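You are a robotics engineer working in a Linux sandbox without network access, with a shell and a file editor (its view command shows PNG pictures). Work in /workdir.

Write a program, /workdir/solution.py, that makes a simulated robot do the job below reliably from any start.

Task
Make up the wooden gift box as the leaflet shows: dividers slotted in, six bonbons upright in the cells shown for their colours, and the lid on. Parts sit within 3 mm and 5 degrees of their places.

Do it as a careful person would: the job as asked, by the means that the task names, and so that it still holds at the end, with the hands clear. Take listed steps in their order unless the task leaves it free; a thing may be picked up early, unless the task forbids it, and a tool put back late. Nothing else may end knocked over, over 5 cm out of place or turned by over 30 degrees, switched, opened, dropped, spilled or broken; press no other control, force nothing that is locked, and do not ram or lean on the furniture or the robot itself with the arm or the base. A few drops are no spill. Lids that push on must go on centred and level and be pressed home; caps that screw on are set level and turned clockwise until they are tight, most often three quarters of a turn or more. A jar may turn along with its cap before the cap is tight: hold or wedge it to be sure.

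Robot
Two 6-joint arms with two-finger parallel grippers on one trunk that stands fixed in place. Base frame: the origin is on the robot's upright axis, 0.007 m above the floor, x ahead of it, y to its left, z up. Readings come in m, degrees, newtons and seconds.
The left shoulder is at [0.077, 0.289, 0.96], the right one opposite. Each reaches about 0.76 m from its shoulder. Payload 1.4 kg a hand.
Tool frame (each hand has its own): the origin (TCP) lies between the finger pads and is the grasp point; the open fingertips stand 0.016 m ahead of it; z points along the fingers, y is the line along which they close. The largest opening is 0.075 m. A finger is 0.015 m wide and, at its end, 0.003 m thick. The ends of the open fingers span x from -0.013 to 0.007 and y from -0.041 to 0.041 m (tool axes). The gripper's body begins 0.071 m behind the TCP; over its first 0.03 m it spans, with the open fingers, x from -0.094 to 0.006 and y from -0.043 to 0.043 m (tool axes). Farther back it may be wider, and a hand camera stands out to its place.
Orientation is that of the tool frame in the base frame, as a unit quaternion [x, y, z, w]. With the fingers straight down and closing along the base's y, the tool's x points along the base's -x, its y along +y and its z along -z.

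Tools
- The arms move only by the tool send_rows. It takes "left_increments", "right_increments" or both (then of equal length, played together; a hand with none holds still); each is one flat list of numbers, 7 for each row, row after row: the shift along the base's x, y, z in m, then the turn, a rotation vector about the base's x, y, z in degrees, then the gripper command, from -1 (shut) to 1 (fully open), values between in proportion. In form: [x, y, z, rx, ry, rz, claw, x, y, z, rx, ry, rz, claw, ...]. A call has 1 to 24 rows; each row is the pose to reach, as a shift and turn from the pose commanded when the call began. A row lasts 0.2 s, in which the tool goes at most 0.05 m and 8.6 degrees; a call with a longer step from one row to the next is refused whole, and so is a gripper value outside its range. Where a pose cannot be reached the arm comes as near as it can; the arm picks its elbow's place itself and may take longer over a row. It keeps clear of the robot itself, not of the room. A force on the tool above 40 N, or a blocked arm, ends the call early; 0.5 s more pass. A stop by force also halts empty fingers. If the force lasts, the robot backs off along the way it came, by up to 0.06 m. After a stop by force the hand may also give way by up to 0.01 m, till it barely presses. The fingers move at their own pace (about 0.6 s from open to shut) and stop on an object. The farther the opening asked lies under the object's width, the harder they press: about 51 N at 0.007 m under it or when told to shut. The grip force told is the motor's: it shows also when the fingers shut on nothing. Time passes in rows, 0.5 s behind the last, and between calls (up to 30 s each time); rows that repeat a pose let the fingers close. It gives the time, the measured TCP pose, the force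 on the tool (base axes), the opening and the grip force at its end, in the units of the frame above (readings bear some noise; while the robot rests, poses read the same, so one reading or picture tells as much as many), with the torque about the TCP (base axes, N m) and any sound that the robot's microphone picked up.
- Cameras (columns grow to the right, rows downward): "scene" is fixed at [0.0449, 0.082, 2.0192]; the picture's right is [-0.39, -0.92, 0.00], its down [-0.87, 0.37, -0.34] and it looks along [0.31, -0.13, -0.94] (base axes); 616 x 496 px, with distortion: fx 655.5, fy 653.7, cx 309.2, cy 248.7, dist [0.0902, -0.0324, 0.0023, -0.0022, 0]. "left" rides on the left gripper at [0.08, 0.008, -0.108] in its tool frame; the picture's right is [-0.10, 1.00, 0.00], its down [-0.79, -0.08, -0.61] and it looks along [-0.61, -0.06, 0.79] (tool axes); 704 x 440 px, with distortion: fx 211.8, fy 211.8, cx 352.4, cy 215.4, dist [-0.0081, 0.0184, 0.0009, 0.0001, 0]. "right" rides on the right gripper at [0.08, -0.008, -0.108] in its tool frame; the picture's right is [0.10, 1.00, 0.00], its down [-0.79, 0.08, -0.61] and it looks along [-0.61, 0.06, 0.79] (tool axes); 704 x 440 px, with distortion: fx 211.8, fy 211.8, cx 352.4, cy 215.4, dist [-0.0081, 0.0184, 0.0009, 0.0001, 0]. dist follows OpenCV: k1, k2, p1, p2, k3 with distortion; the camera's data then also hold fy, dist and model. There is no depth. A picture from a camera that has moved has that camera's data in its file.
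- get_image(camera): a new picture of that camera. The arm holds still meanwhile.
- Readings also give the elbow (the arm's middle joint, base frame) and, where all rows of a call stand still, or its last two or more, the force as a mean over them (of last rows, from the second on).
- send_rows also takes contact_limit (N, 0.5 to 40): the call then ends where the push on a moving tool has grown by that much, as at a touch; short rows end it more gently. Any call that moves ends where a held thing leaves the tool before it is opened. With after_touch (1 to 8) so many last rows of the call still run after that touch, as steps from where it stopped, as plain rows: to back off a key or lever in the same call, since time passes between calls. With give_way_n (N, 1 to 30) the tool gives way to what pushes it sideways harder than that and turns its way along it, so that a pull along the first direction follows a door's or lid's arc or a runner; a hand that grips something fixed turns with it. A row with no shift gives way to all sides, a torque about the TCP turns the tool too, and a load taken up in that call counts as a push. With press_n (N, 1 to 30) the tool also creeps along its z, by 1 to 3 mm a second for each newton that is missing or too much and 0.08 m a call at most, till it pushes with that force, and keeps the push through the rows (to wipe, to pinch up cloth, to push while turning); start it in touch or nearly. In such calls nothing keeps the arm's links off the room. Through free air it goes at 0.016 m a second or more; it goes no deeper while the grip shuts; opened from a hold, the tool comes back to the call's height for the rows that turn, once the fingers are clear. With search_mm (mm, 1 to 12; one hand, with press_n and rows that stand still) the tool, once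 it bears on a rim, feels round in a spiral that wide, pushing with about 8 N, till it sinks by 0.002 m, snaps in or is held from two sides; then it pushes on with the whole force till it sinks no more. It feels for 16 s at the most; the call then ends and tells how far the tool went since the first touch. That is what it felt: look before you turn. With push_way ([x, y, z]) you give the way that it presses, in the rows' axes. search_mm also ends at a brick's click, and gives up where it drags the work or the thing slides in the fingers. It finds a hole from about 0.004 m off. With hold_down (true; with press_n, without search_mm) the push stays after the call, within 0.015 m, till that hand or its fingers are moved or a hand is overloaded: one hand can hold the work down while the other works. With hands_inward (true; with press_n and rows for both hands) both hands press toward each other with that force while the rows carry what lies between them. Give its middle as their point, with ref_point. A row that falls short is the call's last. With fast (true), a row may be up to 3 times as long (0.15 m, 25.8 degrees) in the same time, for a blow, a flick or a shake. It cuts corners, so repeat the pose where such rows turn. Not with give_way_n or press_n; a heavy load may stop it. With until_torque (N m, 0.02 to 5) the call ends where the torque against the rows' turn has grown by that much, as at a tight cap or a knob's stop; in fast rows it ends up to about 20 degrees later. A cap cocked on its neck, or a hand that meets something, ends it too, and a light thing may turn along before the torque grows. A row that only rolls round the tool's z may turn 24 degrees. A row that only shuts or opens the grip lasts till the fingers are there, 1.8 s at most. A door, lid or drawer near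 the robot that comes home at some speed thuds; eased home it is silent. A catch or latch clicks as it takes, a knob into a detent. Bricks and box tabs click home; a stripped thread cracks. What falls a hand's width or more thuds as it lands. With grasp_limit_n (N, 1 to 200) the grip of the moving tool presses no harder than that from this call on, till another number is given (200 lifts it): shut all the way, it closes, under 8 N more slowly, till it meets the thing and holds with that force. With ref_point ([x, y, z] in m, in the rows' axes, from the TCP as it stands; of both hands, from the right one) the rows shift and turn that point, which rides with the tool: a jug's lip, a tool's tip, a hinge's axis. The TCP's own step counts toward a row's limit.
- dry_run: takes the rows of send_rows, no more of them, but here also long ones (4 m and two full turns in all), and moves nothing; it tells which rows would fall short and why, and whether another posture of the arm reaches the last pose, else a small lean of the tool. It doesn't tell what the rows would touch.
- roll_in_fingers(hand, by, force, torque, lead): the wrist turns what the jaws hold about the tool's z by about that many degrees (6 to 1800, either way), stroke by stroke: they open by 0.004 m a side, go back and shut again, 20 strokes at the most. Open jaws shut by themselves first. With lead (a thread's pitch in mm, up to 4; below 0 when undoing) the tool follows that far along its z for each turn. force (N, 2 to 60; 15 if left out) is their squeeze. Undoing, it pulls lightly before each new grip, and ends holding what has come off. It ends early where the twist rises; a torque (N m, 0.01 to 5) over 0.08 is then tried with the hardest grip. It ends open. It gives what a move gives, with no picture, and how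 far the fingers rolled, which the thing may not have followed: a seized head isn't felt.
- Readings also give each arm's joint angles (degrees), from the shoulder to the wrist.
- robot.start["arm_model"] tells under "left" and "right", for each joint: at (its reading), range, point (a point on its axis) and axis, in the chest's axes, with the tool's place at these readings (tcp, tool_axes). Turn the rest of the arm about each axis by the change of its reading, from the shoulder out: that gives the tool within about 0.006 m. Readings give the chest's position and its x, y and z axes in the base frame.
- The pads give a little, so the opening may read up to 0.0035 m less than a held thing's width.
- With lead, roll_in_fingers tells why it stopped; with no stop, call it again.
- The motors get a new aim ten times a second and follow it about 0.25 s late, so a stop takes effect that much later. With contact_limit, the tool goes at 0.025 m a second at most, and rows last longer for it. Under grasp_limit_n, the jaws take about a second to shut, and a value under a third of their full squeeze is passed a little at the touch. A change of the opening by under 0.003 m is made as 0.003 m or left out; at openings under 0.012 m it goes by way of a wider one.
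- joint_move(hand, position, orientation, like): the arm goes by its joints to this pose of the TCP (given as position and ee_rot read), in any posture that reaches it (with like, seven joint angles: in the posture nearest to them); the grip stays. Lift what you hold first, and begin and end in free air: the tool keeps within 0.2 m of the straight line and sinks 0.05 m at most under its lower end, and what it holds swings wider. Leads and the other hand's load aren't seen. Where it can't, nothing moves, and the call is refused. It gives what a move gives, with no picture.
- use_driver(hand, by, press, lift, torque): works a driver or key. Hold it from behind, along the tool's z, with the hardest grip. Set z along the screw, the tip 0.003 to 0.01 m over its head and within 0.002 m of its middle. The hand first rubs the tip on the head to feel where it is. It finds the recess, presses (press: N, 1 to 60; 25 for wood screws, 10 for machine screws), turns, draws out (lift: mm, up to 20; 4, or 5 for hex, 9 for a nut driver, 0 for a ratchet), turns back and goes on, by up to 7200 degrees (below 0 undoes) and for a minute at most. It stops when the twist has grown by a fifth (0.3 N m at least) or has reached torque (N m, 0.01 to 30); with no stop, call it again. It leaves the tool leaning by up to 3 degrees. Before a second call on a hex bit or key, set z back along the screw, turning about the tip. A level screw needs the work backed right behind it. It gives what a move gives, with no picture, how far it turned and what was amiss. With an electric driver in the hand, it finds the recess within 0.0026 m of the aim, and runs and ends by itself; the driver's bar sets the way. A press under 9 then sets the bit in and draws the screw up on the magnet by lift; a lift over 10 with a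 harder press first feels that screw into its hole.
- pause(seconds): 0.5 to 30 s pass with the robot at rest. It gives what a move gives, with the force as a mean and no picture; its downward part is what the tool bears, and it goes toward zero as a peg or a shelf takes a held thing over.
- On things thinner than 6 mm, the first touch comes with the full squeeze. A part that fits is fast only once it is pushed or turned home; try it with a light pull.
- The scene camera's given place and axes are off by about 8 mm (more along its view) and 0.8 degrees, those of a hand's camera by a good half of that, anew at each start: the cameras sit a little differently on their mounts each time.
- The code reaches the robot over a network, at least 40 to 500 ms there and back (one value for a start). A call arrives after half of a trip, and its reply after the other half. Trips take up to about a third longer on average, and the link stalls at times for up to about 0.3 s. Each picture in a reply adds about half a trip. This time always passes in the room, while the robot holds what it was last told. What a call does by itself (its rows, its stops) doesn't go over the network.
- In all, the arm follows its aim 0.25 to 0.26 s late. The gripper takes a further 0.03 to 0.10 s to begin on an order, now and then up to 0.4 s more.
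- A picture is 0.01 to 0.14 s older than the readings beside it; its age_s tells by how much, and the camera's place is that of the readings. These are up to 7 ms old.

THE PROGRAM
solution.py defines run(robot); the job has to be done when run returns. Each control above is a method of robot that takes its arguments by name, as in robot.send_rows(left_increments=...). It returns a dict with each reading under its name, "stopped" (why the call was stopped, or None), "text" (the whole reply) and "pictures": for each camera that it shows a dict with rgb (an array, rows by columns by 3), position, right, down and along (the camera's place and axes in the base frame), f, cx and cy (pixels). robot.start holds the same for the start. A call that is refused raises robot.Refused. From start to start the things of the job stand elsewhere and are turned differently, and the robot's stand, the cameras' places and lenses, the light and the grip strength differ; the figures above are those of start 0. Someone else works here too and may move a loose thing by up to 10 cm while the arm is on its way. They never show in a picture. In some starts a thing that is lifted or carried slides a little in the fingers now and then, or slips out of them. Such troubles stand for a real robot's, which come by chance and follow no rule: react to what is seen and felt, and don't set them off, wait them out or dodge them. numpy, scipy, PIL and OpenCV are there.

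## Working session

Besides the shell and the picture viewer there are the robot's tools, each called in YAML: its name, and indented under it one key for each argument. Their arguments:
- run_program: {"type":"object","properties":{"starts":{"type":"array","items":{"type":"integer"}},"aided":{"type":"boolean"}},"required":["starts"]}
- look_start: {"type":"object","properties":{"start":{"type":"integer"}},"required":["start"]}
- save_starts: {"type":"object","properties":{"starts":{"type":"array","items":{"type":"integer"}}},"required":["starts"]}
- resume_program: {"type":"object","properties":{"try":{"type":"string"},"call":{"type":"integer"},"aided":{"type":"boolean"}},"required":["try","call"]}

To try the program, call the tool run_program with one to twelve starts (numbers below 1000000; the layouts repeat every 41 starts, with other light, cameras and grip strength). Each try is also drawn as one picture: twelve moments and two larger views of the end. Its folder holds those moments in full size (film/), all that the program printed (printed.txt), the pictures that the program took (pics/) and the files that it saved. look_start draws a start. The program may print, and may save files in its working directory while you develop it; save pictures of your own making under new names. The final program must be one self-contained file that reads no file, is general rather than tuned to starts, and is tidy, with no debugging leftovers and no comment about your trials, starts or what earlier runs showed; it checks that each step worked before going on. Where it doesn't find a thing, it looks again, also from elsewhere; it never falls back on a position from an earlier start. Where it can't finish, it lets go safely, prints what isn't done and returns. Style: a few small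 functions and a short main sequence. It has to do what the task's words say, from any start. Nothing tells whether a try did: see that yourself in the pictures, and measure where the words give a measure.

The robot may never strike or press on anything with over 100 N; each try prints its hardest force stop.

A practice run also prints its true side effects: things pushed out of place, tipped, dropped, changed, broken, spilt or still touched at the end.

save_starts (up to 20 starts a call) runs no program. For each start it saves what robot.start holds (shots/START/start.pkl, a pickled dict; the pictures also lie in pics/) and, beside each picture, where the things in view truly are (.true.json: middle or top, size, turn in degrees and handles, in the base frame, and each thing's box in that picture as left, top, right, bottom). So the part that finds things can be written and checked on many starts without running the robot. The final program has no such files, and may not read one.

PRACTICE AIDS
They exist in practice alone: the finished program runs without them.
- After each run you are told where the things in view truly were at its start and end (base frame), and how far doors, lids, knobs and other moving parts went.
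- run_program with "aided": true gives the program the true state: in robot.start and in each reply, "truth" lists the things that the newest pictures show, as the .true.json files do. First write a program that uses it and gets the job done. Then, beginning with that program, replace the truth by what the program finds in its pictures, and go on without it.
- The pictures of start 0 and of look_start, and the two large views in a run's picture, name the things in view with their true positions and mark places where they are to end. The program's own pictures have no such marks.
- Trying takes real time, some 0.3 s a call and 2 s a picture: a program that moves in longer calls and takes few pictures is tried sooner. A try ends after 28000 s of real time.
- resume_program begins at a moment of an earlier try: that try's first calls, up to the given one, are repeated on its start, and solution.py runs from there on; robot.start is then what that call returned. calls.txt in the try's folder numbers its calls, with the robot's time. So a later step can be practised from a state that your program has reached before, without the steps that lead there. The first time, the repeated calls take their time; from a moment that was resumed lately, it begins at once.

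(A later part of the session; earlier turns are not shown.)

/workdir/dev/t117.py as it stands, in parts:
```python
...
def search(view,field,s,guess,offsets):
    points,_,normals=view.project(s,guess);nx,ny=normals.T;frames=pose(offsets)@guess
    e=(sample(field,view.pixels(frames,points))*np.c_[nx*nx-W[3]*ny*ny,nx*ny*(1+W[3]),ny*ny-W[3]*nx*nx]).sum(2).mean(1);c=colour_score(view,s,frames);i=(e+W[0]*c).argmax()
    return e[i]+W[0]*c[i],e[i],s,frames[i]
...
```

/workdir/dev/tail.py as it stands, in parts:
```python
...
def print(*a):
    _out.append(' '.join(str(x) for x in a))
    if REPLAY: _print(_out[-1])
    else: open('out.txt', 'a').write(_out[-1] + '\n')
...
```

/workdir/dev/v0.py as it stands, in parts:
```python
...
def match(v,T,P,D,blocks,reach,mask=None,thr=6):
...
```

```bash
cd /workdir && cat src/f_bench.py
```

```text
# ------------------------------------------------------------------------------ the work place

# Where the left hand looks over the table from (x, y, z, yaw, tilt); the right one mirrors them.
LOOKOUTS = [(320, 300, 930, -30, 5), (400, 200, 890, 25, 15), (440, 60, 890, -15, 20),
            (320, 40, 920, -45, 5), (290, 130, 920, 5, 0)]
PARKED = (300, 420, 930, 0, 5)
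RESTING = (20, 20, 3, 0.7, 0.7, 10)


class Bench:
    """The hands, and what is known of the table and the things on it."""

    def __init__(self, robot, parts):
        self.hands = [Hand(robot, "left", 1), Hand(robot, "right", -1)]
        self.parts, self.table, self.mishaps = parts, 740.0, 0
        self.bonbons = [part for part in parts if part.round]
        self.top = self.bare = None     # maps of the table's top, and of where nothing stands on it
        self.box = Thing("box", BOX, [hold for y in (-46.9, 46.9)
                                      for hold in holds((0, y, RIM - 12), 0, 7, 20, range(0, 46, 5))])
        self.rack = Thing("rack", None)
        self.things = [self.box, self.rack] + parts
        for divider, slot in zip(parts, RACK_SLOTS):
            divider.place(slot, self.rack)
        self.shape_rack()

    def shape_rack(self):
        self.rack.shape = rack_shape([(p.shape, p.offset) for p in self.parts if p.home is self.rack])

    def go(self, hand, target, height=76):
        """Take the hand to the target above everything on the table, with the other one aside."""
        for other in self.hands:
            if other is not hand and norm((other.tool - station(other, PARKED))[:3, 3]) > 40:
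                other.travel(station(other, PARKED), self.table + 110)
        hand.travel(target, self.table + (90 if hand.held is self.box else height))

    def find(self, view, thing):
        """Note where the view shows the thing; tells whether it does."""
        if thing.home:
            if self.find(view, thing.home) and thing.home is self.rack:
                frame, _ = fit(view, thing.shape, thing.pose, (2, 0.3, 0.1, 6, 0.1, 0.3))
                thing.offset = thing.offset @ shift(x=(inv(thing.pose) @ frame)[0, 3])
            return not thing.home.lost
        frame = self.resting_pose(view, thing)
        thing.lost = frame is None
        if not thing.lost:
            turned, symmetry = heading(inv(frame) @ thing.pose), thing.shape.symmetry
            thing.place(frame @ turn(z=symmetry * round(turned / symmetry)))
        return not thing.lost

    def resting_pose(self, view, thing):
        """Where the view shows a loose thing, if it does; away from its last place it must match well."""
        if isinstance(thing.shape, TippedDome):
            clearness, _, frame = match_tipped(view, [thing.shape], [thing.pose], 12)
            return frame if clearness > 0.45 else None
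        height = thing.pose[2, 3] - self.table
        if abs(height) < 20:
            guesses = [shift(z=0 if thing.soft else np.clip(height, 0, 3) - height) @ levelled(thing.pose)]
        else:
            guesses = [thing.pose] if thing.shape is LID else []    # it may lie on the box
        frame, quality = best_match(view, thing.shape, guesses, RESTING)
        if quality < 0.8:
            guesses += sweep(view, thing.shape, self.table, self.top)
            frame, quality = best_match(view, thing.shape, guesses, RESTING)
        expected = quality > 0 and norm((frame - thing.pose)[:3, 3]) < 25
        return frame if quality > (0.6 if expected else 0.8) else None

    def green(self, view):
        """The map of where the view shows the bare table top."""
        return sample(view.colour("table"), view.pixels(np.eye(4), patches(self.table))) > 0.3

    def unobstructed(self, view, hand):
        """The hand's view, less what it holds and the near side of the table behind the robot's stand."""
        if hand.held:
            view = view.without(hand.tool @ hand.grasp, hand.held.shape.hulls)
        if view.camera[0, 3] < 200:
            near = patches(self.table)[(self.green(view).sum(1) > 5).argmax(), 0, 0]
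            view = view.without(shift(near, view.camera[1, 3], self.table),
                                [grid([-120, 0], range(-150, 151, 50), [0])])
        return view

    def inside(self, view, thing, frame):
        """The view of a thing at this pose in the box, less what stands before it."""
        eye, spot = view.eye(self.box.pose), (inv(self.box.pose) @ frame)[:3, 3]
        walls = [] if thing.shape is LID else list(BOX.blocks[:4])
        hulls = []
        if thing.soft:
            walls += [moved(part.seat, part.shape.blocks[0]) for part in self.parts[:3] if part.done]
            hulls += [moved(part.offset, part.shape.points) for part in self.bonbons
                      if part.home is self.box and norm(eye - part.offset[:3, 3]) < norm(eye - spot) - 10]
        for wall in walls:
            axis, middle = np.ptp(wall, axis=0).argmin(), wall.mean(0)
            if ((eye - middle) * np.sign(middle - spot))[axis] > -4:
                hulls.append(grid(*wall.T))
        return view.without(self.box.pose, hulls)


def aside_from(view, things):
    """The view, less those of these things whose place is known."""
    for thing in things:
        if not thing.lost:
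            view = view.without(thing.pose, thing.shape.hulls)
    return view


def station(hand, values):
    return hand_pose(*np.multiply(values, [1, hand.side, 1, hand.side, 1]))


def calibrate(bench, sightings):
    """Find the joints' errors that make all views agree, with things level and on one table."""
    if all(thing.round for _, thing, _, _ in sightings):
        raise Trouble("the box, the rack and the lid are nowhere to be seen")
    hands, things, readings, seen = map(np.array, zip(*sightings))
    flat = np.array([not thing.round for thing in things])

    def places(errors):
        frames = readings @ seen
        for hand, own in zip(bench.hands, errors.reshape(2, 6)):
            mine = hands == hand
            frames[mine] = skewing(hand.side, readings, own)[mine] @ frames[mine]
        return frames

    def disagreement(errors):
        frames = places(errors)
        apart = [frames[things == thing, :3, 3] - np.median(frames[things == thing, :3, 3], 0)
                 for thing in dict.fromkeys(things)]
        return np.r_[np.vstack(apart).ravel() / 2.5, np.degrees(frames[flat, :2, 2]).ravel() / 0.7,
                     (frames[flat, 2, 3] - np.median(frames[flat, 2, 3])) / 2,
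                     errors / np.tile([1, 1.5, 1.5, 3, 3, 3], 2)]

    errors = least_squares(disagreement, np.zeros(12), loss="soft_l1").x
    for hand, own in zip(bench.hands, errors.reshape(2, 6)):
        hand.errors = own
    frames = places(errors)
    bench.table = np.median(frames[flat, 2, 3])
    rays = (frames - readings @ [hand.mount for hand in hands])[:, :3, 3]
    frames[~flat, :3, 3] += (rays * (bench.table + DISH - frames[:, 2:3, 3]) / rays[:, 2:])[~flat]
    for thing in dict.fromkeys(things):
        own = frames[things == thing]
        thing.place(levelled(min(own, key=lambda frame: norm(own - frame, axis=(1, 2)).sum())))


def map_table(bench, shots):
    """Note where the shots show the table's top to be bare, and how far it extends."""
    bench.bare = np.any([bench.green(Hand.view(*shot)) for shot in shots], 0)
    outlines, _ = cv2.findContours(np.uint8(bench.bare), cv2.RETR_EXTERNAL, cv2.CHAIN_APPROX_SIMPLE)
    bench.top = cv2.fillConvexPoly(np.zeros(bench.bare.shape, np.uint8),
                                   cv2.convexHull(max(outlines, key=cv2.contourArea)), 1)


def sightings_in(bench, shots):
    """What these shots show: the hand, the thing, the hand's reading and the thing's pose from there."""
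    for hand, picture, reading in shots:
        view = hand.view(picture, reading)
        for thing in [thing for thing in bench.things if not thing.home]:
            freedom = (20, 20, 12, 0.1, 0.1, 0.1) if thing.round else (20, 20, 12, 4, 4, 10)
            guesses = [thing.pose] * (not thing.lost) + sweep(view, thing.shape, bench.table, bench.top)
            frame, quality = best_match(view, thing.shape, guesses, freedom)
            if quality > (0.85 if thing.round else 0.75):
                yield hand, thing, reading, hand.mount @ inv(view.camera) @ frame


def survey(bench):
    """Look over the table with both hands: find the things, the bare top and the arms' errors."""
    shots = []
    for hand in bench.hands:
        for lookout in LOOKOUTS:
            bench.go(hand, station(hand, lookout))
            shots.append((hand, hand.look().picture, hand.reading))
        pictures = [picture for owner, picture, _ in shots if owner is hand]
        hand.mount, hand.cast = find_mount(pictures, hand.mount, hand.opening), table_tone(pictures)
    map_table(bench, shots)
    for _ in range(2):      # once the errors are roughly known, more is found in the same pictures
        calibrate(bench, list(sightings_in(bench, shots)))
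        map_table(bench, shots)


def looks_around(bench, near):
    """Views from one lookout after another, first with the hand that is nearer to this place."""
    for hand in sorted(bench.hands, key=lambda hand: norm((hand.tool - near)[:3, 3])):
        for lookout in [] if hand.held else LOOKOUTS[::-1]:
            bench.go(hand, station(hand, lookout))
            yield hand.look()


def locate(bench, thing):
    """Look for the thing if it is not where it was last seen."""
    thing = thing.home or thing
    if thing.lost and not any(bench.find(view, thing) for view in looks_around(bench, thing.pose)):
        raise Impossible(f"the {thing.name} is nowhere to be seen")
```

```bash
cd /workdir && grep -n "" runs/068_start325/out.txt | sed -n '/#48[0-9]/,$p' | cut -c1-210 | head -70
```

```text
203:  #483 [-0.7 22.8 16.5  0.2 -0.3  0.8] T[-1.3 22.8 16.5] 0 q 0.94 0.73 slid [ 0.3  0.8 -0.3] F-2 w13.2
204:  #485 [ 0.2 18.2 21.7  0.1  0.2  0.2] T[-0.8 18.4 21.5] 1 q 0.89 0.82 slid [ 0.3  0.8 -0.3] F0 w13.2
205:  #487 [ 2.9  1.5 20.8  5.9 -3.6  0.1] T[ 0.9 -0.3 20.5] 7 q 0.91 0.80 slid [0.3 0.7 0. ] F1 w13.2
206:Trying again: the box is not where it was
207: BACK #489
208:Trying again: the box is not where it was
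209: BACK #497
210:Trying again: the box is not where it was
211: BACK #505
212:Trying again: the box is not where it was
213: BACK #513
214:  #521 [-3.3 17.6 17.9  0.2  0.3  0.1] T[-4.3 17.5 17.5] 1 q 0.92 0.71 slid [0.3 0.7 0. ] F0 w13.2
215:  #523 [-2.1 17.3 21.4 -0.   0.1 -0.2] T[-3.3 17.2 21.5] 0 q 0.90 0.82 slid [0.3 0.7 0. ] F0 w13.2
216:  #525 [ 4.3  3.6 20.2  5.7 -3.7 -0.3] T[ 2.9  2.1 20.5] 7 q 0.97 0.83 slid [0.3 0.7 0. ] F0 w13.2
217:   #528 TEXT ["left joints allow a turn about the tool's z of: [170.0, -60.0]", "stopped in row 12 (left hand): the force on the tool changed by as much as was asked; the commanded pose now lies on the row'
218: SEAT #533 lid 0.3 [ 1.7 -1.8  0.3 -0.3  0.1  0.3] T[-1.3 -0.6 -0.5] 0 0.91
219:Done. Seen off their places by: long divider 0.3, short divider 1.5, short divider 0.6, green bonbon 2.3, brown bonbon 1.2, pink bonbon 0.9, orange bonbon 1.6, white bonbon 0.4, purple bonbon 0.7, lid 0.3
220:END calls 535 pics 176 t 1206.9 cpu 94
```

```bash
cd /workdir && cat src/c_vision.py; cat dev/rp.py
```

```text
# ------------------------------------------------------------------------------------ seeing

PATCH = 5


def camera_pose(picture):
    axes = np.c_[picture["right"], picture["down"], picture["along"]]
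    return pose(np.array(picture["position"]) * 1000, Rotation.from_matrix(axes).as_matrix())


def blurred(image, sigma):
    return cv2.GaussianBlur(image, (0, 0), sigma)


def sample(image, pixels, method=cv2.INTER_LINEAR):
    """The image's values at these places; zero outside it."""
    flat = pixels.reshape(-1, pixels.shape[-2], 2).astype(np.float32)
    parts = [cv2.remap(image, flat[i:i + 30000], None, method) for i in range(0, len(flat), 30000)]
    return np.concatenate(parts).reshape(pixels.shape[:-1] + image.shape[2:])


def tones_of(rgb, blur=1):
    red, green, blue = cv2.split(np.log(blurred(np.float32(rgb), blur) + 12))
    return np.dstack([(red + green) / 2, red - green, green - blue])


def table_tone(pictures):
    """How this camera shows the green table top; other colours are measured against it."""
    some = np.vstack([tones_of(picture["rgb"])[::3, ::3].reshape(-1, 3) for picture in pictures])
    some = some[(some[:, 0] > 3.7) & (some[:, 2] > -0.1) & (some[:, 2] < 0.5)]
    return np.median(some[some[:, 1] < np.percentile(some[:, 1], 4) + 0.14], 0)


class View:
    """A picture, the pose of its camera, and which of its pixels nothing known covers."""

    def __init__(self, picture, camera, cast=0):
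        self.picture, self.camera, self.cast = picture, camera, cast
        self.rgb = picture["rgb"].astype(np.float32)
        red, green, blue = cv2.split(self.rgb + 12)
        self.layers = np.dstack([self.rgb, 50 * np.log(2 * red / (green + blue))])
        self.clear = np.zeros(self.rgb.shape[:2], np.float32)
        self.clear[4:-4, 4:-4] = 1
        self.colour_maps = {}

    def pixels(self, frames, points):
        seen = moved(inv(self.camera) @ frames, points)
        depth = np.maximum(seen[..., 2], 1)
        x, y = np.clip(seen[..., 0] / depth, -4, 4), np.clip(seen[..., 1] / depth, -4, 4)
        lens, r = self.picture, x * x + y * y
        k1, k2, p1, p2, k3 = lens.get("dist", np.zeros(5))
        within = np.minimum(r, 4)
        gain = 1 + within * (k1 + within * (k2 + within * k3))
        u = x * gain + 2 * p1 * x * y + p2 * (r + 2 * x * x)
        v = y * gain + 2 * p2 * x * y + p1 * (r + 2 * y * y)
        return np.stack([u * lens["f"] + lens["cx"], v * lens.get("fy", lens["f"]) + lens["cy"]], -1)

    def eye(self, frame):
        return (inv(frame) @ self.camera)[:3, 3]

    def without(self, frame, hulls):
        """This view, less what these convex pieces of a thing at that pose hide."""
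        view = copy(self)
        view.clear, view.colour_maps = self.clear.copy(), {}
        for points in hulls:
            polygon = cv2.convexHull(self.pixels(frame, points).round().astype(np.int32))
            cv2.fillConvexPoly(view.clear, polygon, 0)
            cv2.polylines(view.clear, [polygon], True, 0, 4)
        return view

    def shows(self, pixels):
        return sample(self.clear, pixels) > 0.9

    @cached_property
    def tones(self):
        return np.minimum(tones_of(self.rgb) - self.cast, np.float32([9, 1.5, 1.2]))

    def colour(self, name):
        """From 1 where a pixel has this colour to -1 where it has not; 0 where it is covered."""
        if name not in self.colour_maps:
            middle, spread = np.float32(COLOURS[name])
            if name != "table":     # other things share only half of what is odd in the table's tone
                middle -= (self.cast - GREEN_TOP) / 2
            distance = (((self.tones - middle) / spread) ** 2).sum(2)
            self.colour_maps[name] = (2 / (1 + distance ** 3) - 1) * self.clear
        return self.colour_maps[name]

    @cached_property
    def edges(self):
        """Strength and direction of the picture's edges, the latter by twice its angle."""
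        tones = tones_of(self.rgb, 0.8) * np.float32([1, 2.5, 1.2])
        dx, dy = cv2.Sobel(tones, -1, 1, 0), cv2.Sobel(tones, -1, 0, 1)
        return np.dstack([dot(dx, dx) - dot(dy, dy), 2 * dot(dx, dy)]) / (dot(dx, dx) + dot(dy, dy) + 0.3)

    def edge_field(self, blur):
        return blurred(self.edges * self.clear[..., None], blur)

    def project(self, shape, frame):
        """The shape's visible outline: points, their pixels, and the normals in the picture."""
        points, ways = shape.outline(self.eye(frame))
        pixels = self.pixels(frame, points)
        run = self.pixels(frame, points + ways) - pixels
        normals = run[:, ::-1] * [1, -1] / (norm(run, axis=1, keepdims=True) + 1e-9)
        shown = self.shows(pixels)
        if shown.sum() < np.clip(len(shown) / 6, 12, 36):
            raise Trouble("too little of it is in view")
        return points[shown], pixels[shown], normals[shown]

    def edges_near(self, pixels, normals, reach):
        """How far along each normal the likeliest edge lies, and how strong it is."""
        steps = np.arange(-reach - 1.5, reach + 1.6, 0.5)
        lines = pixels[:, None] + steps[:, None] * normals[:, None]
        beside = (normals[:, ::-1] * [1, -1])[:, None]
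        profile = sum(sample(self.layers, lines + k * beside, cv2.INTER_CUBIC) for k in (-1, 0, 1)) / 3
        slope = norm(profile[:, 2:] - profile[:, :-2], axis=2)
        before, here, after, steps = slope[:, :-2], slope[:, 1:-1], slope[:, 2:], steps[2:-2]
        peaks = here * ((here >= before) & (here > after) & self.shows(lines[:, 2:-2]))
        best = np.arange(len(peaks)), (peaks * np.exp(-(steps / reach) ** 2)).argmax(1)
        bend = np.minimum(before[best] - 2 * here[best] + after[best], -1e-3)
        return steps[best[1]] + np.clip((before[best] - after[best]) / bend, -1, 1) / 4, peaks[best]


def colour_score(view, spots, frames):
    """How well the colours suit a shape's spots at each of these poses, from -1 to 1."""
    total = sum(weight * sample(view.colour(colour), view.pixels(frames, points)).mean(-1)
                for colour, points, weight in spots)
    return total / sum(abs(weight) for _, _, weight in spots)


def edge_score(view, field, shape, frames):
    """How well the edges follow the shape's outline at each of these neighbouring poses."""
    points, _, normals = view.project(shape, frames[len(frames) // 2])
    x, y = normals.T
    return (sample(field, view.pixels(frames, points)) * np.c_[x * x - y * y, 2 * x * y]).sum(2).mean(1)


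def colour_share(view, shape, frame):
    """The share of the shape's visible surface that has its main colour."""
    colour, points, _ = shape.spots[0]
    pixels = view.pixels(frame, points)
    return (sample(view.colour(colour), pixels) > 0).sum() / max(view.shows(pixels).sum(), 1)


def fit(view, shape, guess, freedom, reaches=(5, 3, 2, 1.5), pivot=np.eye(4)):
    """Pull the shape's outline onto the picture's edges: its pose and the share that matches.

    The freedom tells how far it may lie from the guess, along and about the pivot's axes.
    """
    def frames(offsets):
        return guess @ pivot @ displaced(offsets) @ inv(pivot)

    offsets, stiffness = np.zeros(6), 1 / np.square(freedom, dtype=float)
    for reach in reaches:
        points, pixels, normals = view.project(shape, frames(offsets))
        gaps, strength = view.edges_near(pixels, normals, reach)
        nudged = view.pixels(frames(offsets + 0.01 * np.eye(6)), points)
        slopes = ((nudged - pixels) * normals).sum(2).T / 0.01
        trust, step = np.clip((strength - 4) / 25, 0, 1), np.zeros(6)
        for scale in (reach / 2, reach / 3, reach / 4, reach / 5):
            weights = trust / (1 + ((gaps - slopes @ step) / scale) ** 2) * 4
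            step = np.linalg.solve(slopes.T * weights @ slopes + np.diag(stiffness),
                                   slopes.T * weights @ gaps - stiffness * offsets)
        offsets += step
    rarity = ((normals @ normals.T) ** 8).sum(1) ** -0.5     # lest long parallel edges decide alone
    return frames(offsets), np.average((abs(gaps - slopes @ step) < 0.7) & (strength > 6), weights=rarity)


def home_in(view, shape, guess):
    """The pose near the guess that colours and edges support best, found on ever finer grids."""
    for step, count in ((6, 4), (2, 2)):
        eye = view.eye(guess)
        pixel = norm(eye) / view.picture["f"]
        across = np.arange(-count, count + 1) * step * min(pixel, 1.0)
        turns = np.arange(-2, 3) * step / 2 if shape.symmetry > 1 else [0]
        offsets = grid(across, across, np.array([-1, 0, 1]) * step * 0.008, [0], [0], turns)
        offsets[:, :3] = offsets[:, :3] * [1, 1, 0] + offsets[:, 2:3] * eye
        frames, field = guess @ displaced(offsets), view.edge_field(step / 2 / max(pixel, 1))
        scores = 2 * edge_score(view, field, shape, frames) + colour_score(view, shape.spots, frames)
        guess = frames[scores.argmax()]
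    return guess


def match_tipped(view, shapes, guesses, reach):
    """Which of these shapes of a bonbon is seen within reach of a guess: how clearly, the shape, its pose."""
    def best(shape, guess, reach, step, depths=(0,)):
        across, eye = np.arange(-reach, reach + 0.1, step), view.eye(guess)
        frames = guess @ pose(grid(across, across, depths) @ facing_axes(eye))
        try:
            scores = edge_score(view, field, shape, frames)
        except Trouble:
            return 0, shape, guess
        scores += 0.4 * colour_score(view, shape.spots_from(eye), frames)
        return scores.max(), shape, frames[scores.argmax()]

    field = view.edge_field(0.7)
    rough = [max((best(shape, guess, reach, 1.2) for guess in guesses), key=itemgetter(0)) for shape in shapes]
    return max((best(shape, frame, 0.6, 0.6, range(-4, 5, 2)) for _, shape, frame in rough), key=itemgetter(0))


def patches(height):
    """The middles of the squares in which the table is mapped."""
    return grid(np.arange(150, 800, PATCH), np.arange(-450, 550, PATCH), [height]).reshape(650 // PATCH, -1, 3)


def sweep(view, shape, height, area):
    """The likeliest poses of the shape anywhere in this area of the table."""
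    colour, points, _ = shape.spots[0]
    pixels = view.pixels(shift(z=points[:, 2].mean()), patches(height))
    hits = np.uint8(sample(cv2.dilate(view.colour(colour), np.ones((3, 3))), pixels) > 0)
    size = 2 * int(norm(points[:, :2], axis=1).min() / PATCH) + 1
    places = patches(height)[cv2.dilate(hits, np.ones((size, size))) & area > 0]
    if not len(places):
        return []
    frames = np.concatenate([pose(places) @ turn(z=angle) for angle in range(0, shape.symmetry, 10)])
    scores = np.concatenate([colour_score(view, shape.spots, frames[i:i + 4000])
                             for i in range(0, len(frames), 4000)])
    found = []
    while len(found) < 3 and scores.max() > 0.25:
        found.append(frames[scores.argmax()])
        apart = norm(frames[:, :2, 3] - found[-1][:2, 3], axis=1)
        scores[(apart < 20) & (frames[:, :3, 0] @ found[-1][:3, 0] > 0.8)] = -1
    return found


def best_match(view, shape, guesses, freedom):
    """The best pose that any of the guesses leads to and its quality; no pose if none is sound."""
    solid = isinstance(shape, Solid)

    def starts(guess):
        yield guess
        yield home_in(view, shape, guess)
        if solid and best is not None:      # one side of a wall is like the other
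            yield from guess @ pose(circle(4, 0, 8))
            ways = np.array([(1, 0, 0), (0, 1, 0), unit(view.eye(best))])
            yield from levelled(best) @ pose(np.vstack([np.zeros(3), 7 * ways, -7 * ways]))

    best, best_quality, best_score = None, 0, -np.inf
    for guess in guesses:
        with suppress(Trouble):
            for start in starts(guess):
                frame, quality = fit(view, shape, start, freedom)
                rise, slope = frame[2, 3] - guess[2, 3], lean(inv(guess) @ frame)
                score = quality - solid * (0.03 * (rise / freedom[2]) ** 2 + 0.01 * (slope / freedom[3]) ** 2)
                sound = quality > 0.55 and abs(rise) < 3 * freedom[2] + 0.02 * norm(view.eye(guess))
                sound &= slope < 4 + 2 * freedom[3]
                sound &= colour_share(view, shape, frame) > 0.4 or quality > 0.8 and solid
                if sound and score > best_score + 0.02:
                    best, best_quality, best_score = frame, quality, score
                if best_score > 0.96:
                    return best, best_quality
    return best, best_quality


def find_mount(pictures, listed, opening):
    """Where the camera truly sits on its hand, from the dark fingers in its pictures."""
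    view = View({**pictures[0], "rgb": np.max([p["rgb"] for p in pictures], 0)}, listed)
    fingers = Solid([[(0, 0, 90), (1, 1, 91)]], finger_edges(opening), [])
    fingers.points, fingers.ways = along(fingers.edges, least=10)
    points, _, normals = view.project(fingers, np.eye(4))
    frames = pose(grid(*[np.arange(-13.5, 14, 1.5)] * 3))
    pixels, light = view.pixels(frames, points), np.log(blurred(view.rgb[..., 1], 1) + 10)
    contrast = sample(light, pixels + 2 * normals) - sample(light, pixels - 2 * normals)
    guess = frames[np.minimum(contrast, 0.6).mean(1).argmax()]
    tool, quality = fit(view, fingers, guess, (5, 5, 5, 0.3, 0.3, 0.3), (3, 2, 1.5))
    if quality < 0.7:
        raise Trouble("a hand's camera does not show its fingers clearly")
    return inv(tool) @ listed


"""replay: python3 dev/rp.py RUN [own] [n n n ...] -> sheet of the fits in those calls"""
import sys,glob,pickle,json,os,cv2,numpy as np
def load(run,own=True,quiet=True):
    d=glob.glob(f'/workdir/runs/*{run}')[0];G={}
    src=open(d+'/solution.py').read() if own else ''.join(open(f).read() for f in sorted(glob.glob('/workdir/src/*.py'))+['/workdir/dev/tail.py'])
    exec(compile(src,'sol','exec'),G);G['REPLAY']=True
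    if quiet: G['_print']=lambda *a:0
    start,log=pickle.load(open(d+'/log.pkl','rb'));files=[f for f in sorted(glob.glob(d+'/pics/*.png'),key=lambda f:int(os.path.basename(f).split('_')[0])) if '/000_' not in f]
    idx={i+1:f for i,f in zip([i for i,l in enumerate(log) if l[0]=='get_image'],files)}
    class R:
        Refused=RuntimeError;n=0;stop=1e9
        def do(s,name,kw):
            if s.n>=min(len(log),s.stop) or log[s.n][0]!=name: raise SystemExit
            o=dict(log[s.n][2]);s.n+=1
            if name=='get_image': o['pictures']={k:{**p,'n':s.n,'rgb':cv2.imread(idx[s.n])[...,::-1].copy()} for k,p in o['pictures'].items()}
            return o
        def send_rows(s,**kw): return s.do('send_rows',kw)
        def get_image(s,**kw): return s.do('get_image',kw)
        def pause(s,**kw): return s.do('pause',kw)
    r=R();r.start=start;r.log=log;r.idx=idx;return G,r
class Keep(dict):
    def setdefault(s,k,v): return dict.setdefault(s,k,v) if k in s.keep else v
def play(G,r,stop=1e9,keep=None):
    if keep is not None: G['FITS']=Keep();G['FITS'].keep={min([m for m in r.idx if m>=n] or [max(r.idx)]) for n in keep}
    r.stop=stop
    try: G['run'](r)
    except SystemExit: pass
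def show(G,r,ns,k=2,box=(182,20,522,270),cols=2):
    ims=[]
    for n in ns:
        n=min([m for m in r.idx if m>=n] or [max(r.idx)])
        im=cv2.resize(cv2.imread(r.idx[n]),None,fx=k,fy=k,interpolation=cv2.INTER_CUBIC);txt=str(n)
        if n in G['FITS'] and not os.environ.get('RAW'):
            v,*F=G['FITS'][n];best={}
            for s,T,q in F:
                if q>best.get(id(s),(0,0,-1))[2]: best[id(s)]=(s,T,q)
            for (s,T,q),col in zip(best.values(),[(0,255,0),(255,0,255),(255,255,0),(0,255,255)]*9):
                txt+=' %.2f'%q
                try:
                    for u in v.project(s,T)[1]: cv2.circle(im,tuple(int(round(a)) for a in (u+.5)*k-.5),int(k>=3),col,-1)
                except Exception: pass
        im=im[int(box[1]*k):int(box[3]*k),int(box[0]*k):int(box[2]*k)].copy();cv2.putText(im,txt,(3,16),0,.55,(0,255,255),2);ims.append(im)
    while len(ims)%cols: ims.append(ims[0]*0)
    cv2.imwrite('/workdir/tmp/a.png',np.vstack([np.hstack(ims[i:i+cols]) for i in range(0,len(ims),cols)]))
if __name__=='__main__':
    G,r=load(sys.argv[1],not os.environ.get('NEW'),not os.environ.get('NEW'));ns=[int(a) for a in sys.argv[2:]]
    if not os.environ.get('RAW'): play(G,r,max(ns)+4 if ns else 1e9,ns)
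    if ns: show(G,r,ns,*eval(os.environ.get('V','()')))
```

```bash
cd /workdir && V='(2,(150,0,560,300),2)' timeout 500 python3 dev/rp.py 068_start325 485 487 489 497 505 521 2>&1 | tail -3
```

```text
(no output)
```

View /workdir/tmp/a.png

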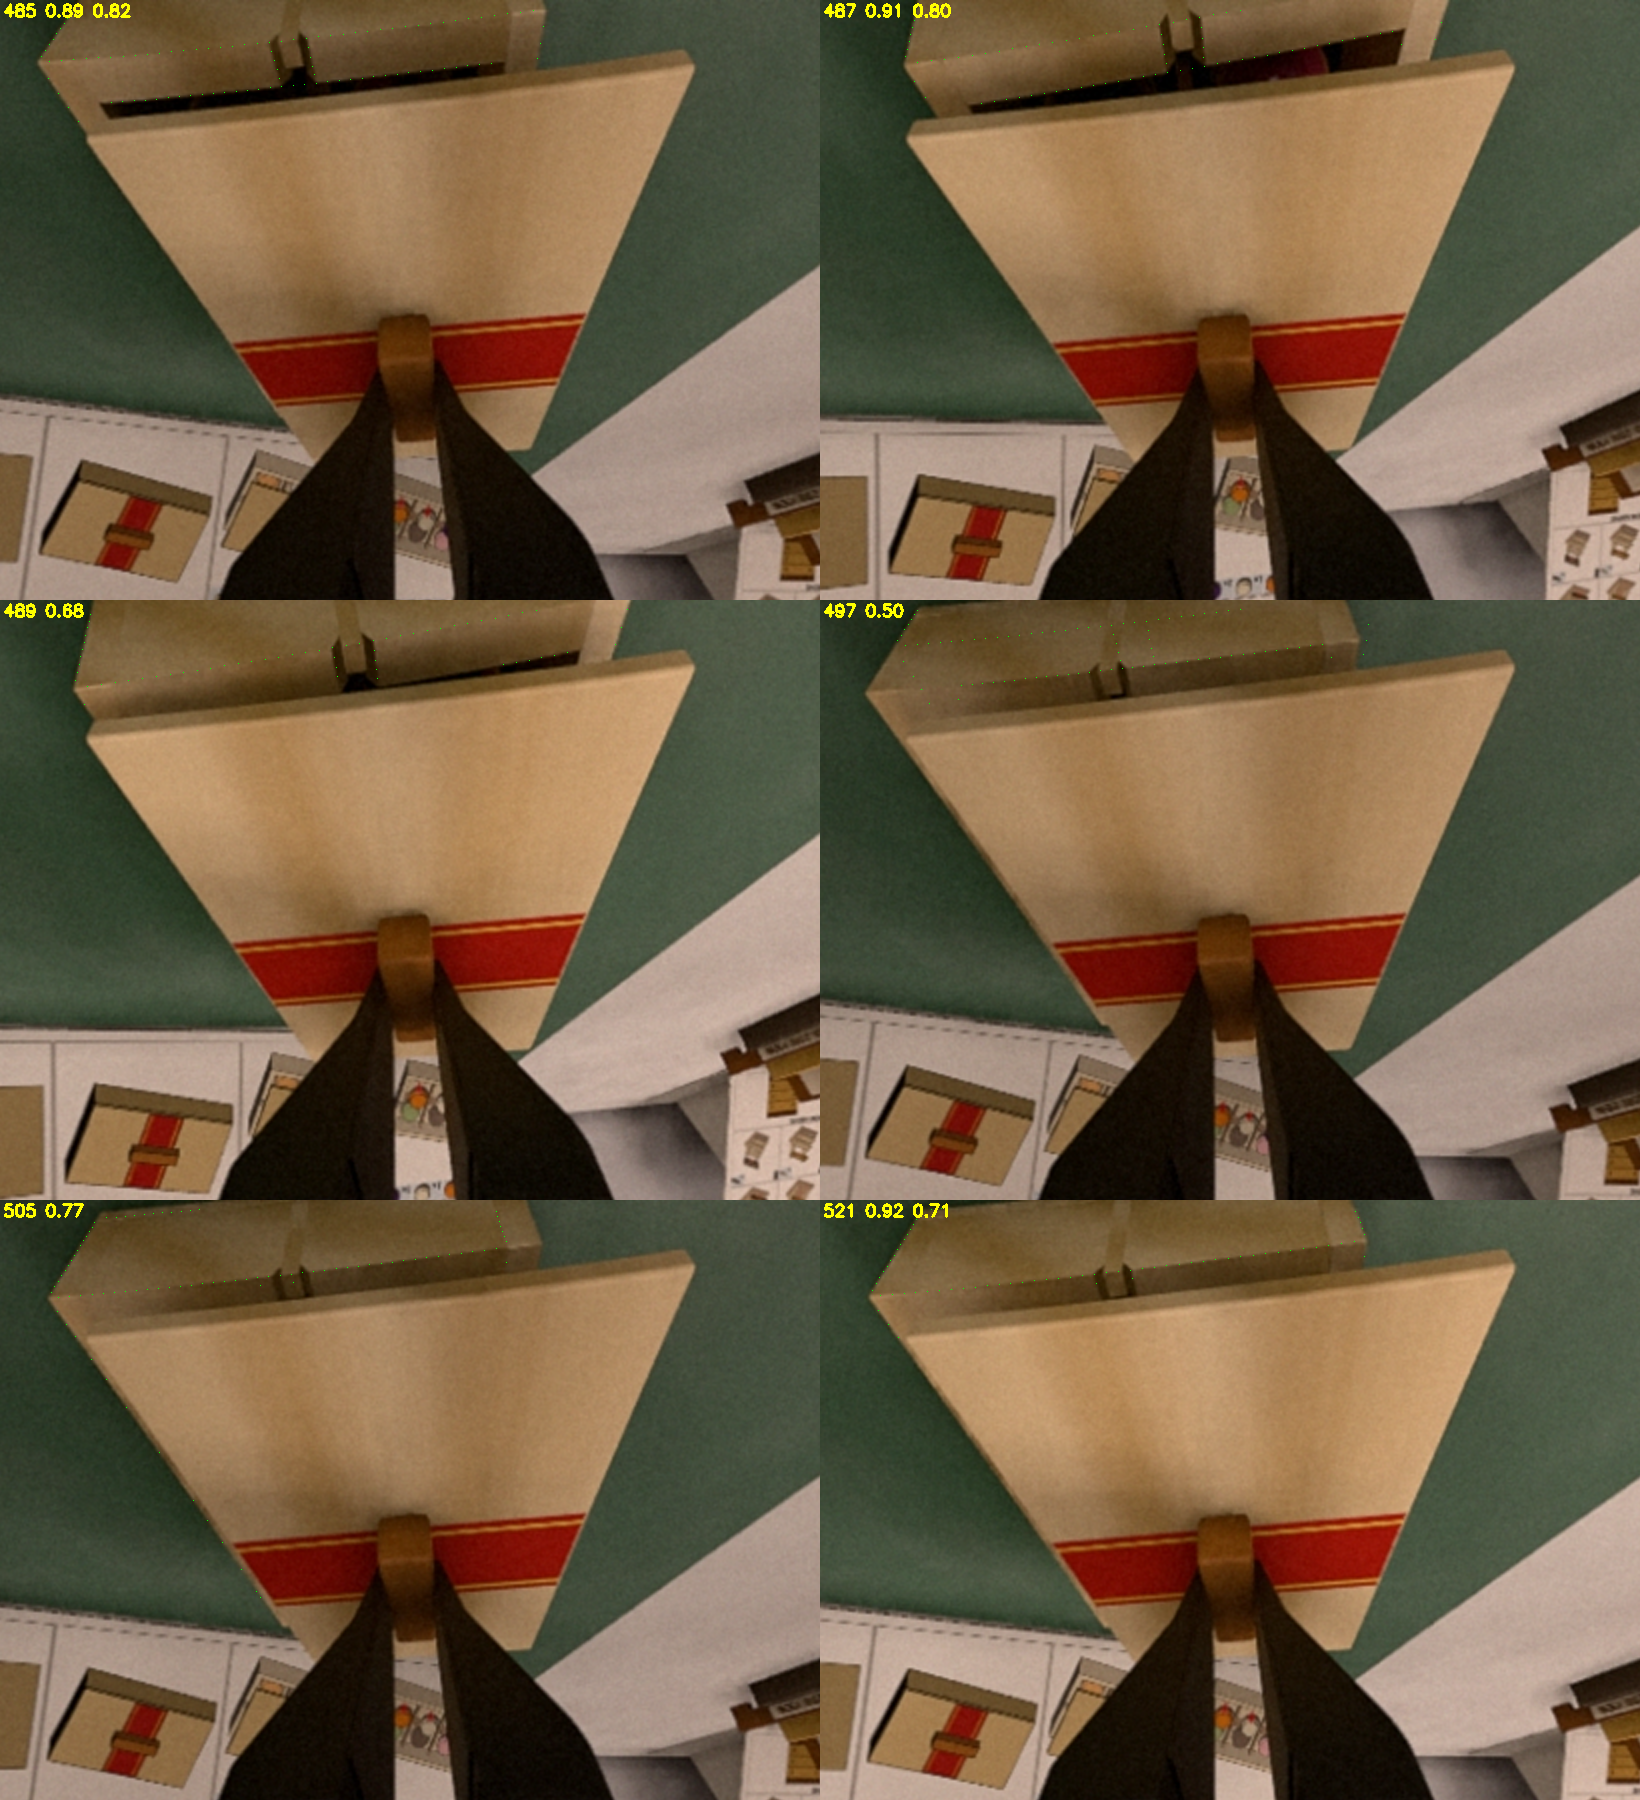

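```bash
cd /workdir && cat > dev/t160.py <<'E'
import glob,re
rows=[]
for f in sorted(glob.glob('/workdir/runs/0[4-6]*/out.txt')):
    L=open(f).read().splitlines()
    idx=[i for i,l in enumerate(L) if re.search(r' w(13\.\d|4[5-8]\.\d)$',l)]
    if not idx or not any(' lid ' in l and 'SEAT' in l for l in L): continue
    i0=idx[0]
    ws=sorted({round(float(L[i].rsplit('w',1)[1])/10) for i in idx})
    tail=L[i0:]
    qs=[float(m.group(1)) for l in tail for m in [re.search(r' q ([\d.]+)',l)] if m and re.search(r' w(13\.\d|4[5-8]\.\d)$',l)]
    rows.append((ws,f.split('/')[-2],sum('SEAT' in l and ' lid ' in l for l in tail),[l[14:50] for l in tail if l.startswith('Trying')],min(qs) if qs else 0,len(qs)))
import collections
for w in ([1],[5],[1,5]):
    R=[r for r in rows if r[0]==w]
    print(w,len(R),'reseat',sum(r[2]>1 for r in R),'trouble',sum(bool(r[3]) for r in R),'minq',sorted(r[4] for r in R)[:8],'looks',sum(r[5] for r in R)/max(len(R),1))
    for r in R:
        if r[2]>1 or r[3]: print('   ',r[1:])
E
python3 dev/t160.py | cut -c1-230
```

```text
[1] 51 reseat 3 trouble 2 minq [0.78, 0.8, 0.8, 0.81, 0.81, 0.82, 0.83, 0.84] looks 3.5686274509803924
    ('052_start265', 3, ['the box is not where it was', 'the left hand was stopped: stopped i', 'the lid is not where it was'], 0.93, 13)
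    ('052_start266', 3, [], 0.93, 7)
    ('068_start325', 1, ['the box is not where it was', 'the box is not where it was', 'the box is not where it was', 'the box is not where it was'], 0.89, 6)
    ('068_start333', 2, [], 0.93, 7)
[5] 26 reseat 0 trouble 4 minq [0.76, 0.79, 0.85, 0.86, 0.87, 0.87, 0.88, 0.89] looks 4.0
    ('045_start223', 1, ['the hand does not come into line wit', 'the hand does not come into line wit', 'the hand does not come into line wit'], 0.86, 15)
    ('045_start233', 1, ['the hand does not come into line wit'], 0.88, 6)
    ('049_start250', 1, ['the lid is not where it was'], 0.76, 5)
    ('049_start256', 1, ['the hand does not come into line wit'], 0.85, 9)
[1, 5] 1 reseat 1 trouble 0 minq [0.89] looks 11.0
    ('052_start264', 3, [], 0.89, 11)
```

```bash
cd /workdir && grep -n "" runs/068_start333/out.txt | sed -n '/#44[0-9]/,$p' | cut -c1-210 | head -50
```

```text
188:  #445 lid [-1.7  4.1 25.4  0.5  0.5  0.5] q 0.93 F [-1  0  1] z -0.5
189:  #448 lid [ 0.6  0.6  1.3 -0.1  0.5 -0. ] q 0.89 F [0 1 1] z -0.3
190:  #452 [ 0.3 18.  17.1  0.2  1.  -0.2] T[-0.2 17.7  8.5] 2 q 0.85 0.43 slid [-1.  -0.8 -0.2] F-1 w12.7
191:  #454 [-1.1 17.6 20.8  0.   0.1 -0.4] T[-1.6 16.2 12.5] 2 q 0.79 0.33 slid [-1.  -0.8 -0.2] F0 w12.7
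192:  #456 [ 3.8  2.1 18.6  5.8 -3.8 -0.2] T[2.8 0.1 9.5] 6 q 0.84 0.44 slid [-1.  -0.8 -0.2] F0 w12.7
193:   #458 TEXT ["left joints allow a turn about the tool's z of: [120.0, -120.0]", "stopped in row 9 (left hand): the force on the tool changed by as much as was asked; the commanded pose now lies on the row'
194: SEAT #463 lid 2.9 [ 7.7  1.   2.7 -0.3 -2.9 -0. ] T[4.2 0.2 3.5] 3 0.96
195: PICK #463 lid left at [313.8  56.7 771.6] tilt 25 yaw -47 to yaw -47 roll 0
196:  #466 lid [-1.1  0.1 21.6  0.2  0.8  0.4] q 0.93 F [ 0 -1  1] z 40.6
197:  #469 lid [ 0.1 -0.3 -1.9 -0.1  0.7  0.3] q 0.88 F [0 0 1] z 40.9
198:  #471 lid [-0.3 -0.1 -0.9  0.   0.6 -0.1] q 0.89 F [0 1 0] z 40.8
199:  #475 [-2.2 17.4 21.   0.2  0.8  0.4] T[-1.6 17.6 20.5] 1 q 0.95 0.76 slid [-0.3  1.   0. ] F-1 w13.0
200:  #477 [-1.7 18.5 21.3  0.1  1.   0.4] T[-0.3 19.1 20.5] 1 q 0.96 0.70 slid [-0.7  1.3  0.4] F0 w13.0
201:  #479 [ 2.7  2.8 17.8  5.6 -3.2 -0. ] T[ 2.7  3.  13.5] 6 q 0.94 0.49 slid [-0.7  1.3  0.4] F0 w13.0
202:  #481 [ 2.5  2.7 19.   5.5 -3.4 -0.1] T[ 2.   2.2 14.5] 7 q 0.94 0.51 slid [-0.7  1.3  0.4] F1 w13.0
203:   #483 TEXT ["left joints allow a turn about the tool's z of: [120.0, -120.0]", "stopped in row 8 (left hand): the force on the tool changed by as much as was asked; the commanded pose now lies on the row'
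204: SEAT #488 lid 2.8 [11.2 -0.9  3.2 -0.5 -3.6 -0.5] T[10.6 -0.2  3.5] 3 0.77
205: PICK #488 lid left at [318.6  47.4 771.6] tilt 25 yaw -48 to yaw -47 roll 0
206:  #491 lid [ 2.5  2.6 25.3  0.1  1.2  0.5] q 0.93 F [0 0 1] z 40.2
207:  #494 lid [ 0.2  0.8 -0.2  0.   0.6  0.2] q 0.88 F [0 0 1] z 40.8
208:  #498 [-2.2 16.2 20.3  0.1  0.6 -0.2] T[-2.2 15.5 19.5] 1 q 0.95 0.84 slid [-0.7  0.5 -0.4] F-1 w13.3
209:  #500 [-0.8 18.7 21.2  0.   0.7  0.2] T[-1.  18.4 20.5] 1 q 0.93 0.71 slid [-0.7  0.5 -0.4] F0 w13.3
210:  #502 [ 3.4  2.9 18.9  5.9 -3.7  0.1] T[ 2.1  0.8 18.5] 7 q 0.98 0.83 slid [-0.5  0.2 -0.7] F0 w13.3
211:   #504 TEXT ["left joints allow a turn about the tool's z of: [120.0, -120.0]", "stopped in row 9 (left hand): the force on the tool changed by as much as was asked; the commanded pose now lies on the row'
212: SEAT #509 lid 0.3 [ 2.9 -0.9 -0.6 -0.3 -0.1  0.4] T[ 0.7 -0.7  0.5] 0 0.94
213:Done. Seen off their places by: long divider 0.3, short divider 0.0, short divider 0.0, green bonbon 1.6, brown bonbon 2.2, pink bonbon 0.8, orange bonbon 0.9, white bonbon 0.9, purple bonbon 1.7, lid 0.3
214:END calls 511 pics 168 t 1123.7 cpu 88
```

```bash
cd /workdir && cat > dev/t161.py <<'E'
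import glob,re,numpy as np
E={1:[],5:[]}
for f in sorted(glob.glob('/workdir/runs/0[4-6]*/out.txt')):
    for l in open(f).read().splitlines():
        m=re.match(r'\s+#(\d+) \[(.*?)\] T\[(.*?)\] \d+ q ([\d.]+) ([\d.]+).* w(1[23]\.\d|4[5-8]\.\d)$',l)
        if m:
            e=np.array(m.group(2).split(),float)[:3];t=np.array(m.group(3).split(),float)
            d=e-t;d2=e-t*[-1,-1,1]
            if np.linalg.norm(d2)<np.linalg.norm(d)-3: d=d2
            E[round(float(m.group(6))/10)].append((*d,float(m.group(4)),float(m.group(5)),f.split('/')[-2],m.group(1)))
for k,v in E.items():
    a=np.array([x[:5] for x in v]);print(k,len(a),'med',np.median(a,0).round(2),'mad',np.median(abs(a-np.median(a,0)),0).round(2),'p95',np.percentile(abs(a[:,:3]),95,axis=0).round(1),'q5',np.percentile(a[:,3:],5,axis=0))
    print([ (x[5],x[6],np.round(x[:5],1).tolist()) for x in v if max(abs(np.array(x[:3])))>3.5][:14])
E
python3 dev/t161.py | fold -w 220; for r in 045_start223 049_start256; do grep -E ' w4[5-8]\.[0-9]$|PICK.* lid' runs/$r/out.txt | cut -c1-150; done
```

```text
1 229 med [ 0.6   0.5  -0.1   0.94  0.83] mad [0.5  0.6  0.3  0.03 0.02] p95 [1.7 2.  1. ] q5 [0.84 0.75]
[('044_start221', '376', [-3.1, 4.5, 8.9, 0.9, 0.8]), ('068_start333', '452', [0.5, 0.3, 8.6, 0.8, 0.4]), ('068_start333', '454', [0.5, 1.4, 8.3, 0.8, 0.3]), ('068_start333', '456', [1.0, 2.0, 9.1, 0.8, 0.4]), ('068_star
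t333', '479', [0.0, -0.2, 4.3, 0.9, 0.5]), ('068_start333', '481', [0.5, 0.5, 4.5, 0.9, 0.5])]
5 109 med [ 0.6   0.9  -0.4   0.94  0.81] mad [0.6  0.9  0.4  0.03 0.06] p95 [2.9 2.9 3.9] q5 [0.854 0.71 ]
[('045_start223', '336', [4.0, 4.9, -6.5, 0.9, 0.9]), ('045_start223', '345', [4.6, 4.6, -6.7, 0.9, 0.9]), ('045_start223', '354', [5.4, 5.5, -7.2, 0.9, 0.9]), ('045_start233', '389', [-4.2, -3.5, 4.8, 0.9, 0.7]), ('049_
start250', '415', [2.2, 1.6, -4.0, 0.9, 0.7]), ('049_start250', '417', [2.7, 2.9, -3.8, 0.9, 0.8]), ('049_start256', '325', [1.9, 3.8, -3.5, 0.9, 0.8]), ('049_start256', '329', [-3.5, -2.2, 4.7, 0.9, 0.7])]
 PICK #319 lid left at [577.4 201.1 729.4] tilt 0 yaw -20 to yaw -87 roll 0
  #332 [-0.9 -1.9 20.4 -0.8 -0.3 -0.1] T[-1.1 -0.9 20.5] 1 q 0.91 0.81 slid [ 0.6  0.4 -0.1] F0 w46.9
  #334 [ 1.2 -0.9 18.8 -0.4  0.  -0.2] T[ 1.  -0.1 19.5] 1 q 0.91 0.84 slid [ 0.6  0.4 -0.1] F-1 w46.9
  #336 [ 7.2  7.7 14.   3.5 -3.7  0.2] T[ 3.2  2.8 20.5] 6 q 0.89 0.88 slid [ 0.6  0.4 -0.1] F0 w46.9
  #338 [ 0.9 -1.8 24.9  7.4 -4.3  0.1] T[-0.2 -3.  24.5] 8 q 0.96 0.87 slid [ 0.6  0.4 -0.1] F0 w46.9
  #341 [-2.   0.9 19.6 -0.2 -0.  -0. ] T[-1.9  1.1 20.5] 1 q 0.89 0.85 slid [ 0.6  0.4 -0.1] F-1 w46.9
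  #343 [ 0.6 -0.1 20.2 -0.3 -0.3  0. ] T[-0.   0.  20.5] 1 q 0.86 0.84 slid [ 0.6  0.4 -0.1] F0 w46.9
  #345 [ 6.8  7.5 14.8  3.5 -3.7  0.1] T[ 2.2  2.9 21.5] 6 q 0.88 0.89 slid [ 0.6  0.4 -0.1] F0 w46.9
  #347 [ 0.3 -2.1 24.6  7.2 -4.1  0.3] T[-1.3 -3.9 24.5] 8 q 0.95 0.88 slid [ 0.6  0.4 -0.1] F0 w46.9
  #350 [-2.9  1.3 19.8  0.  -0.1 -0. ] T[-2.9  1.2 20.5] 0 q 0.91 0.85 slid [ 0.6  0.4 -0.1] F0 w46.9
  #352 [ 1.1 -0.5 20.  -0.1 -0.3 -0.2] T[ 1.  -0.1 20.5] 1 q 0.92 0.84 slid [ 0.6  0.4 -0.1] F0 w46.9
  #354 [ 7.6  8.4 12.3  3.1 -3.6  0.1] T[ 2.2  2.9 19.5] 6 q 0.87 0.88 slid [ 0.6  0.4 -0.1] F1 w46.9
  #356 [-0.9 -2.2 27.2  7.8 -3.8  0.4] T[-2.3 -3.9 27.5] 8 q 0.94 0.89 slid [ 0.6  0.4 -0.1] F0 w46.9
  #359 [-1.5  1.2 19.9  0.  -0.2 -0.1] T[-1.9  1.1 20.5] 0 q 0.92 0.86 slid [ 0.6  0.4 -0.1] F0 w46.9
  #361 [ 1.7  0.5 20.8 -0.1 -0.3 -0.3] T[ 1.1  0.9 21.5] 0 q 0.89 0.86 slid [ 0.6  0.4 -0.1] F0 w46.9
  #363 [ 3.8  2.3 19.1  5.5 -3.8 -0.1] T[ 2.1  0.9 19.5] 6 q 0.91 0.89 slid [ 0.6  0.4 -0.1] F0 w46.9
 PICK #310 lid left at [614.8 228.6 722.9] tilt 0 yaw -7 to yaw -90 roll 0
  #321 [-1.9 -3.8 18.   0.1  0.1  0.8] T[-2.  -3.  17.5] 0 q 0.96 0.74 slid [-1.5 -0.7  0.2] F-1 w47.1
  #323 [ 0.1  1.5 19.8 -3.  -0.2  0. ] T[ 0.   1.  22.5] 0 q 0.85 0.73 slid [-1.1 -0.8  0.1] F0 w47.1
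  #325 [ 3.9  3.8 18.   4.2 -3.9  0.2] T[ 2.   0.  21.5] 9 q 0.87 0.75 slid [-1.1 -0.8  0.1] F0 w47.1
  #327 [ 2.8  0.9 22.9  9.5 -4.2 -0. ] T[ 1.  -1.  22.5] 10 q 0.91 0.74 slid [-1.1 -0.8  0.1] F0 w47.1
  #329 [-2.5 -1.2 25.2  4.8 -3.5  0.1] T[ 1.   1.  20.5] 7 q 0.88 0.74 slid [-1.1 -0.8  0.1] F0 w47.1
  #332 [ 6.1  4.2  9.8 -2.1 -0.4 -0.6] T[ 5.   3.  12.5] 1 q 0.92 0.72 slid [-1.1 -0.8  0.1] F-1 w47.1
  #334 [ 1.3  0.7 21.8 -0.6 -0.7 -0.1] T[ 1.  -1.  24.5] 3 q 0.85 0.72 slid [-1.1 -0.8  0.1] F1 w47.1
  #336 [ 1.9  1.5 22.5  8.7 -4.3 -0.1] T[ 1.  -1.  22.5] 9 q 0.85 0.74 slid [-1.1 -0.8  0.1] F1 w47.1
  #338 [ 2.5  2.6 20.4  5.9 -4.   0.1] T[ 1.   1.  20.5] 7 q 0.86 0.72 slid [-1.1 -0.8  0.1] F0 w47.1
```

```bash
cd /workdir && grep -n -B1 -A4 -E 'PICK.* lid' runs/068_start325/out.txt | cut -c1-200; head -12 runs/068_start325/out.txt | cut -c1-200; grep -h -E 'PICK.* lid' runs/06[0-8]*/out.txt | awk '{for(i=1;i<=NF;i++) if($i=="tilt") print $(i+1)}' | sort -n | uniq -c
```

```text
198- SEAT #468 purple bonbon 0.7 [-0.3  0.1] T[-0.2 -0.7 -0.5] 0 1.00
199: PICK #468 lid left at [531.1 205.3 729.7] tilt 25 yaw 76 to yaw 19 roll 0
200-  #474 lid [-1.6 -2.2 22.9 -0.6  0.4  0. ] q 0.90 F [0 1 1] z 0.7
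201-  #477 lid [-1.7  0.1  1.1 -0.1  0.5  0. ] q 0.85 F [-2  1  1] z 0.7
202-  #479 lid [-0.5  0.3 -0.1  0.3  0.1  0. ] q 0.86 F [1 0 0] z 0.8
203-  #483 [-0.7 22.8 16.5  0.2 -0.3  0.8] T[-1.3 22.8 16.5] 0 q 0.94 0.73 slid [ 0.3  0.8 -0.3] F-2 w13.2
 SURVEY #22 table 732.4 [array([-2. , -0. ,  0.6, -1.9,  0.3,  1.3]), array([-1.5,  0.5,  0.8,  2.7, -2.3, -0.6])] missing []
 PICK #22 long divider left at [349.  186.3 745. ] tilt 20 yaw -0 to yaw 19 roll 0
  #26 long divider [-1.8 -1.  25.3 -0.1 -0.1  0.7] q 1.00 F [0 0 1] z 12.5
  #29 long divider [-0.3 -0.3  0.6  0.2  0.1  0.3] q 0.96 F [1 0 1] z 12.5
  #33 [-0.9  0.2 48.1  0.2 -0.2  0.4] T[-1.9  0.7 48. ] 0 q 0.99 0.81 slid [ 0.3 -0.3 -0.2] F1 w2.0
  #35 [-0.2 -0.4 49.8  0.2 -0.2  0.1] T[-1.3 -0.6 50. ] 0 q 0.99 0.80 slid [ 0.3 -0.3 -0.2] F1 w2.0
Trying again: test bend
 BACK #36
  #41 rack [-25.9  -0.2  62.6   0.2   0.1  90.1] q 0.97 F [ 0 -1  1] z 0.7
  #43 rack [-26.3  -0.4  52.7   0.3   0.1  90.2] q 0.98 F [-1 -1  0] z 0.5
  #48 rack [-25.9  -0.8  19.   -1.   -0.7  89.3] q 0.80 F [0 0 0] z -0.5
 STAND #48 [ 0.5 -0.2 -1.2  0.2 -0.2 -0. ] [-25.6  -0.3  17.8] T (array([-26. ,  -0.5,  18. ]), 0, 0) w2.0
      6 0
      1 15
     12 20
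      7 25
      1 30
      1 35
```

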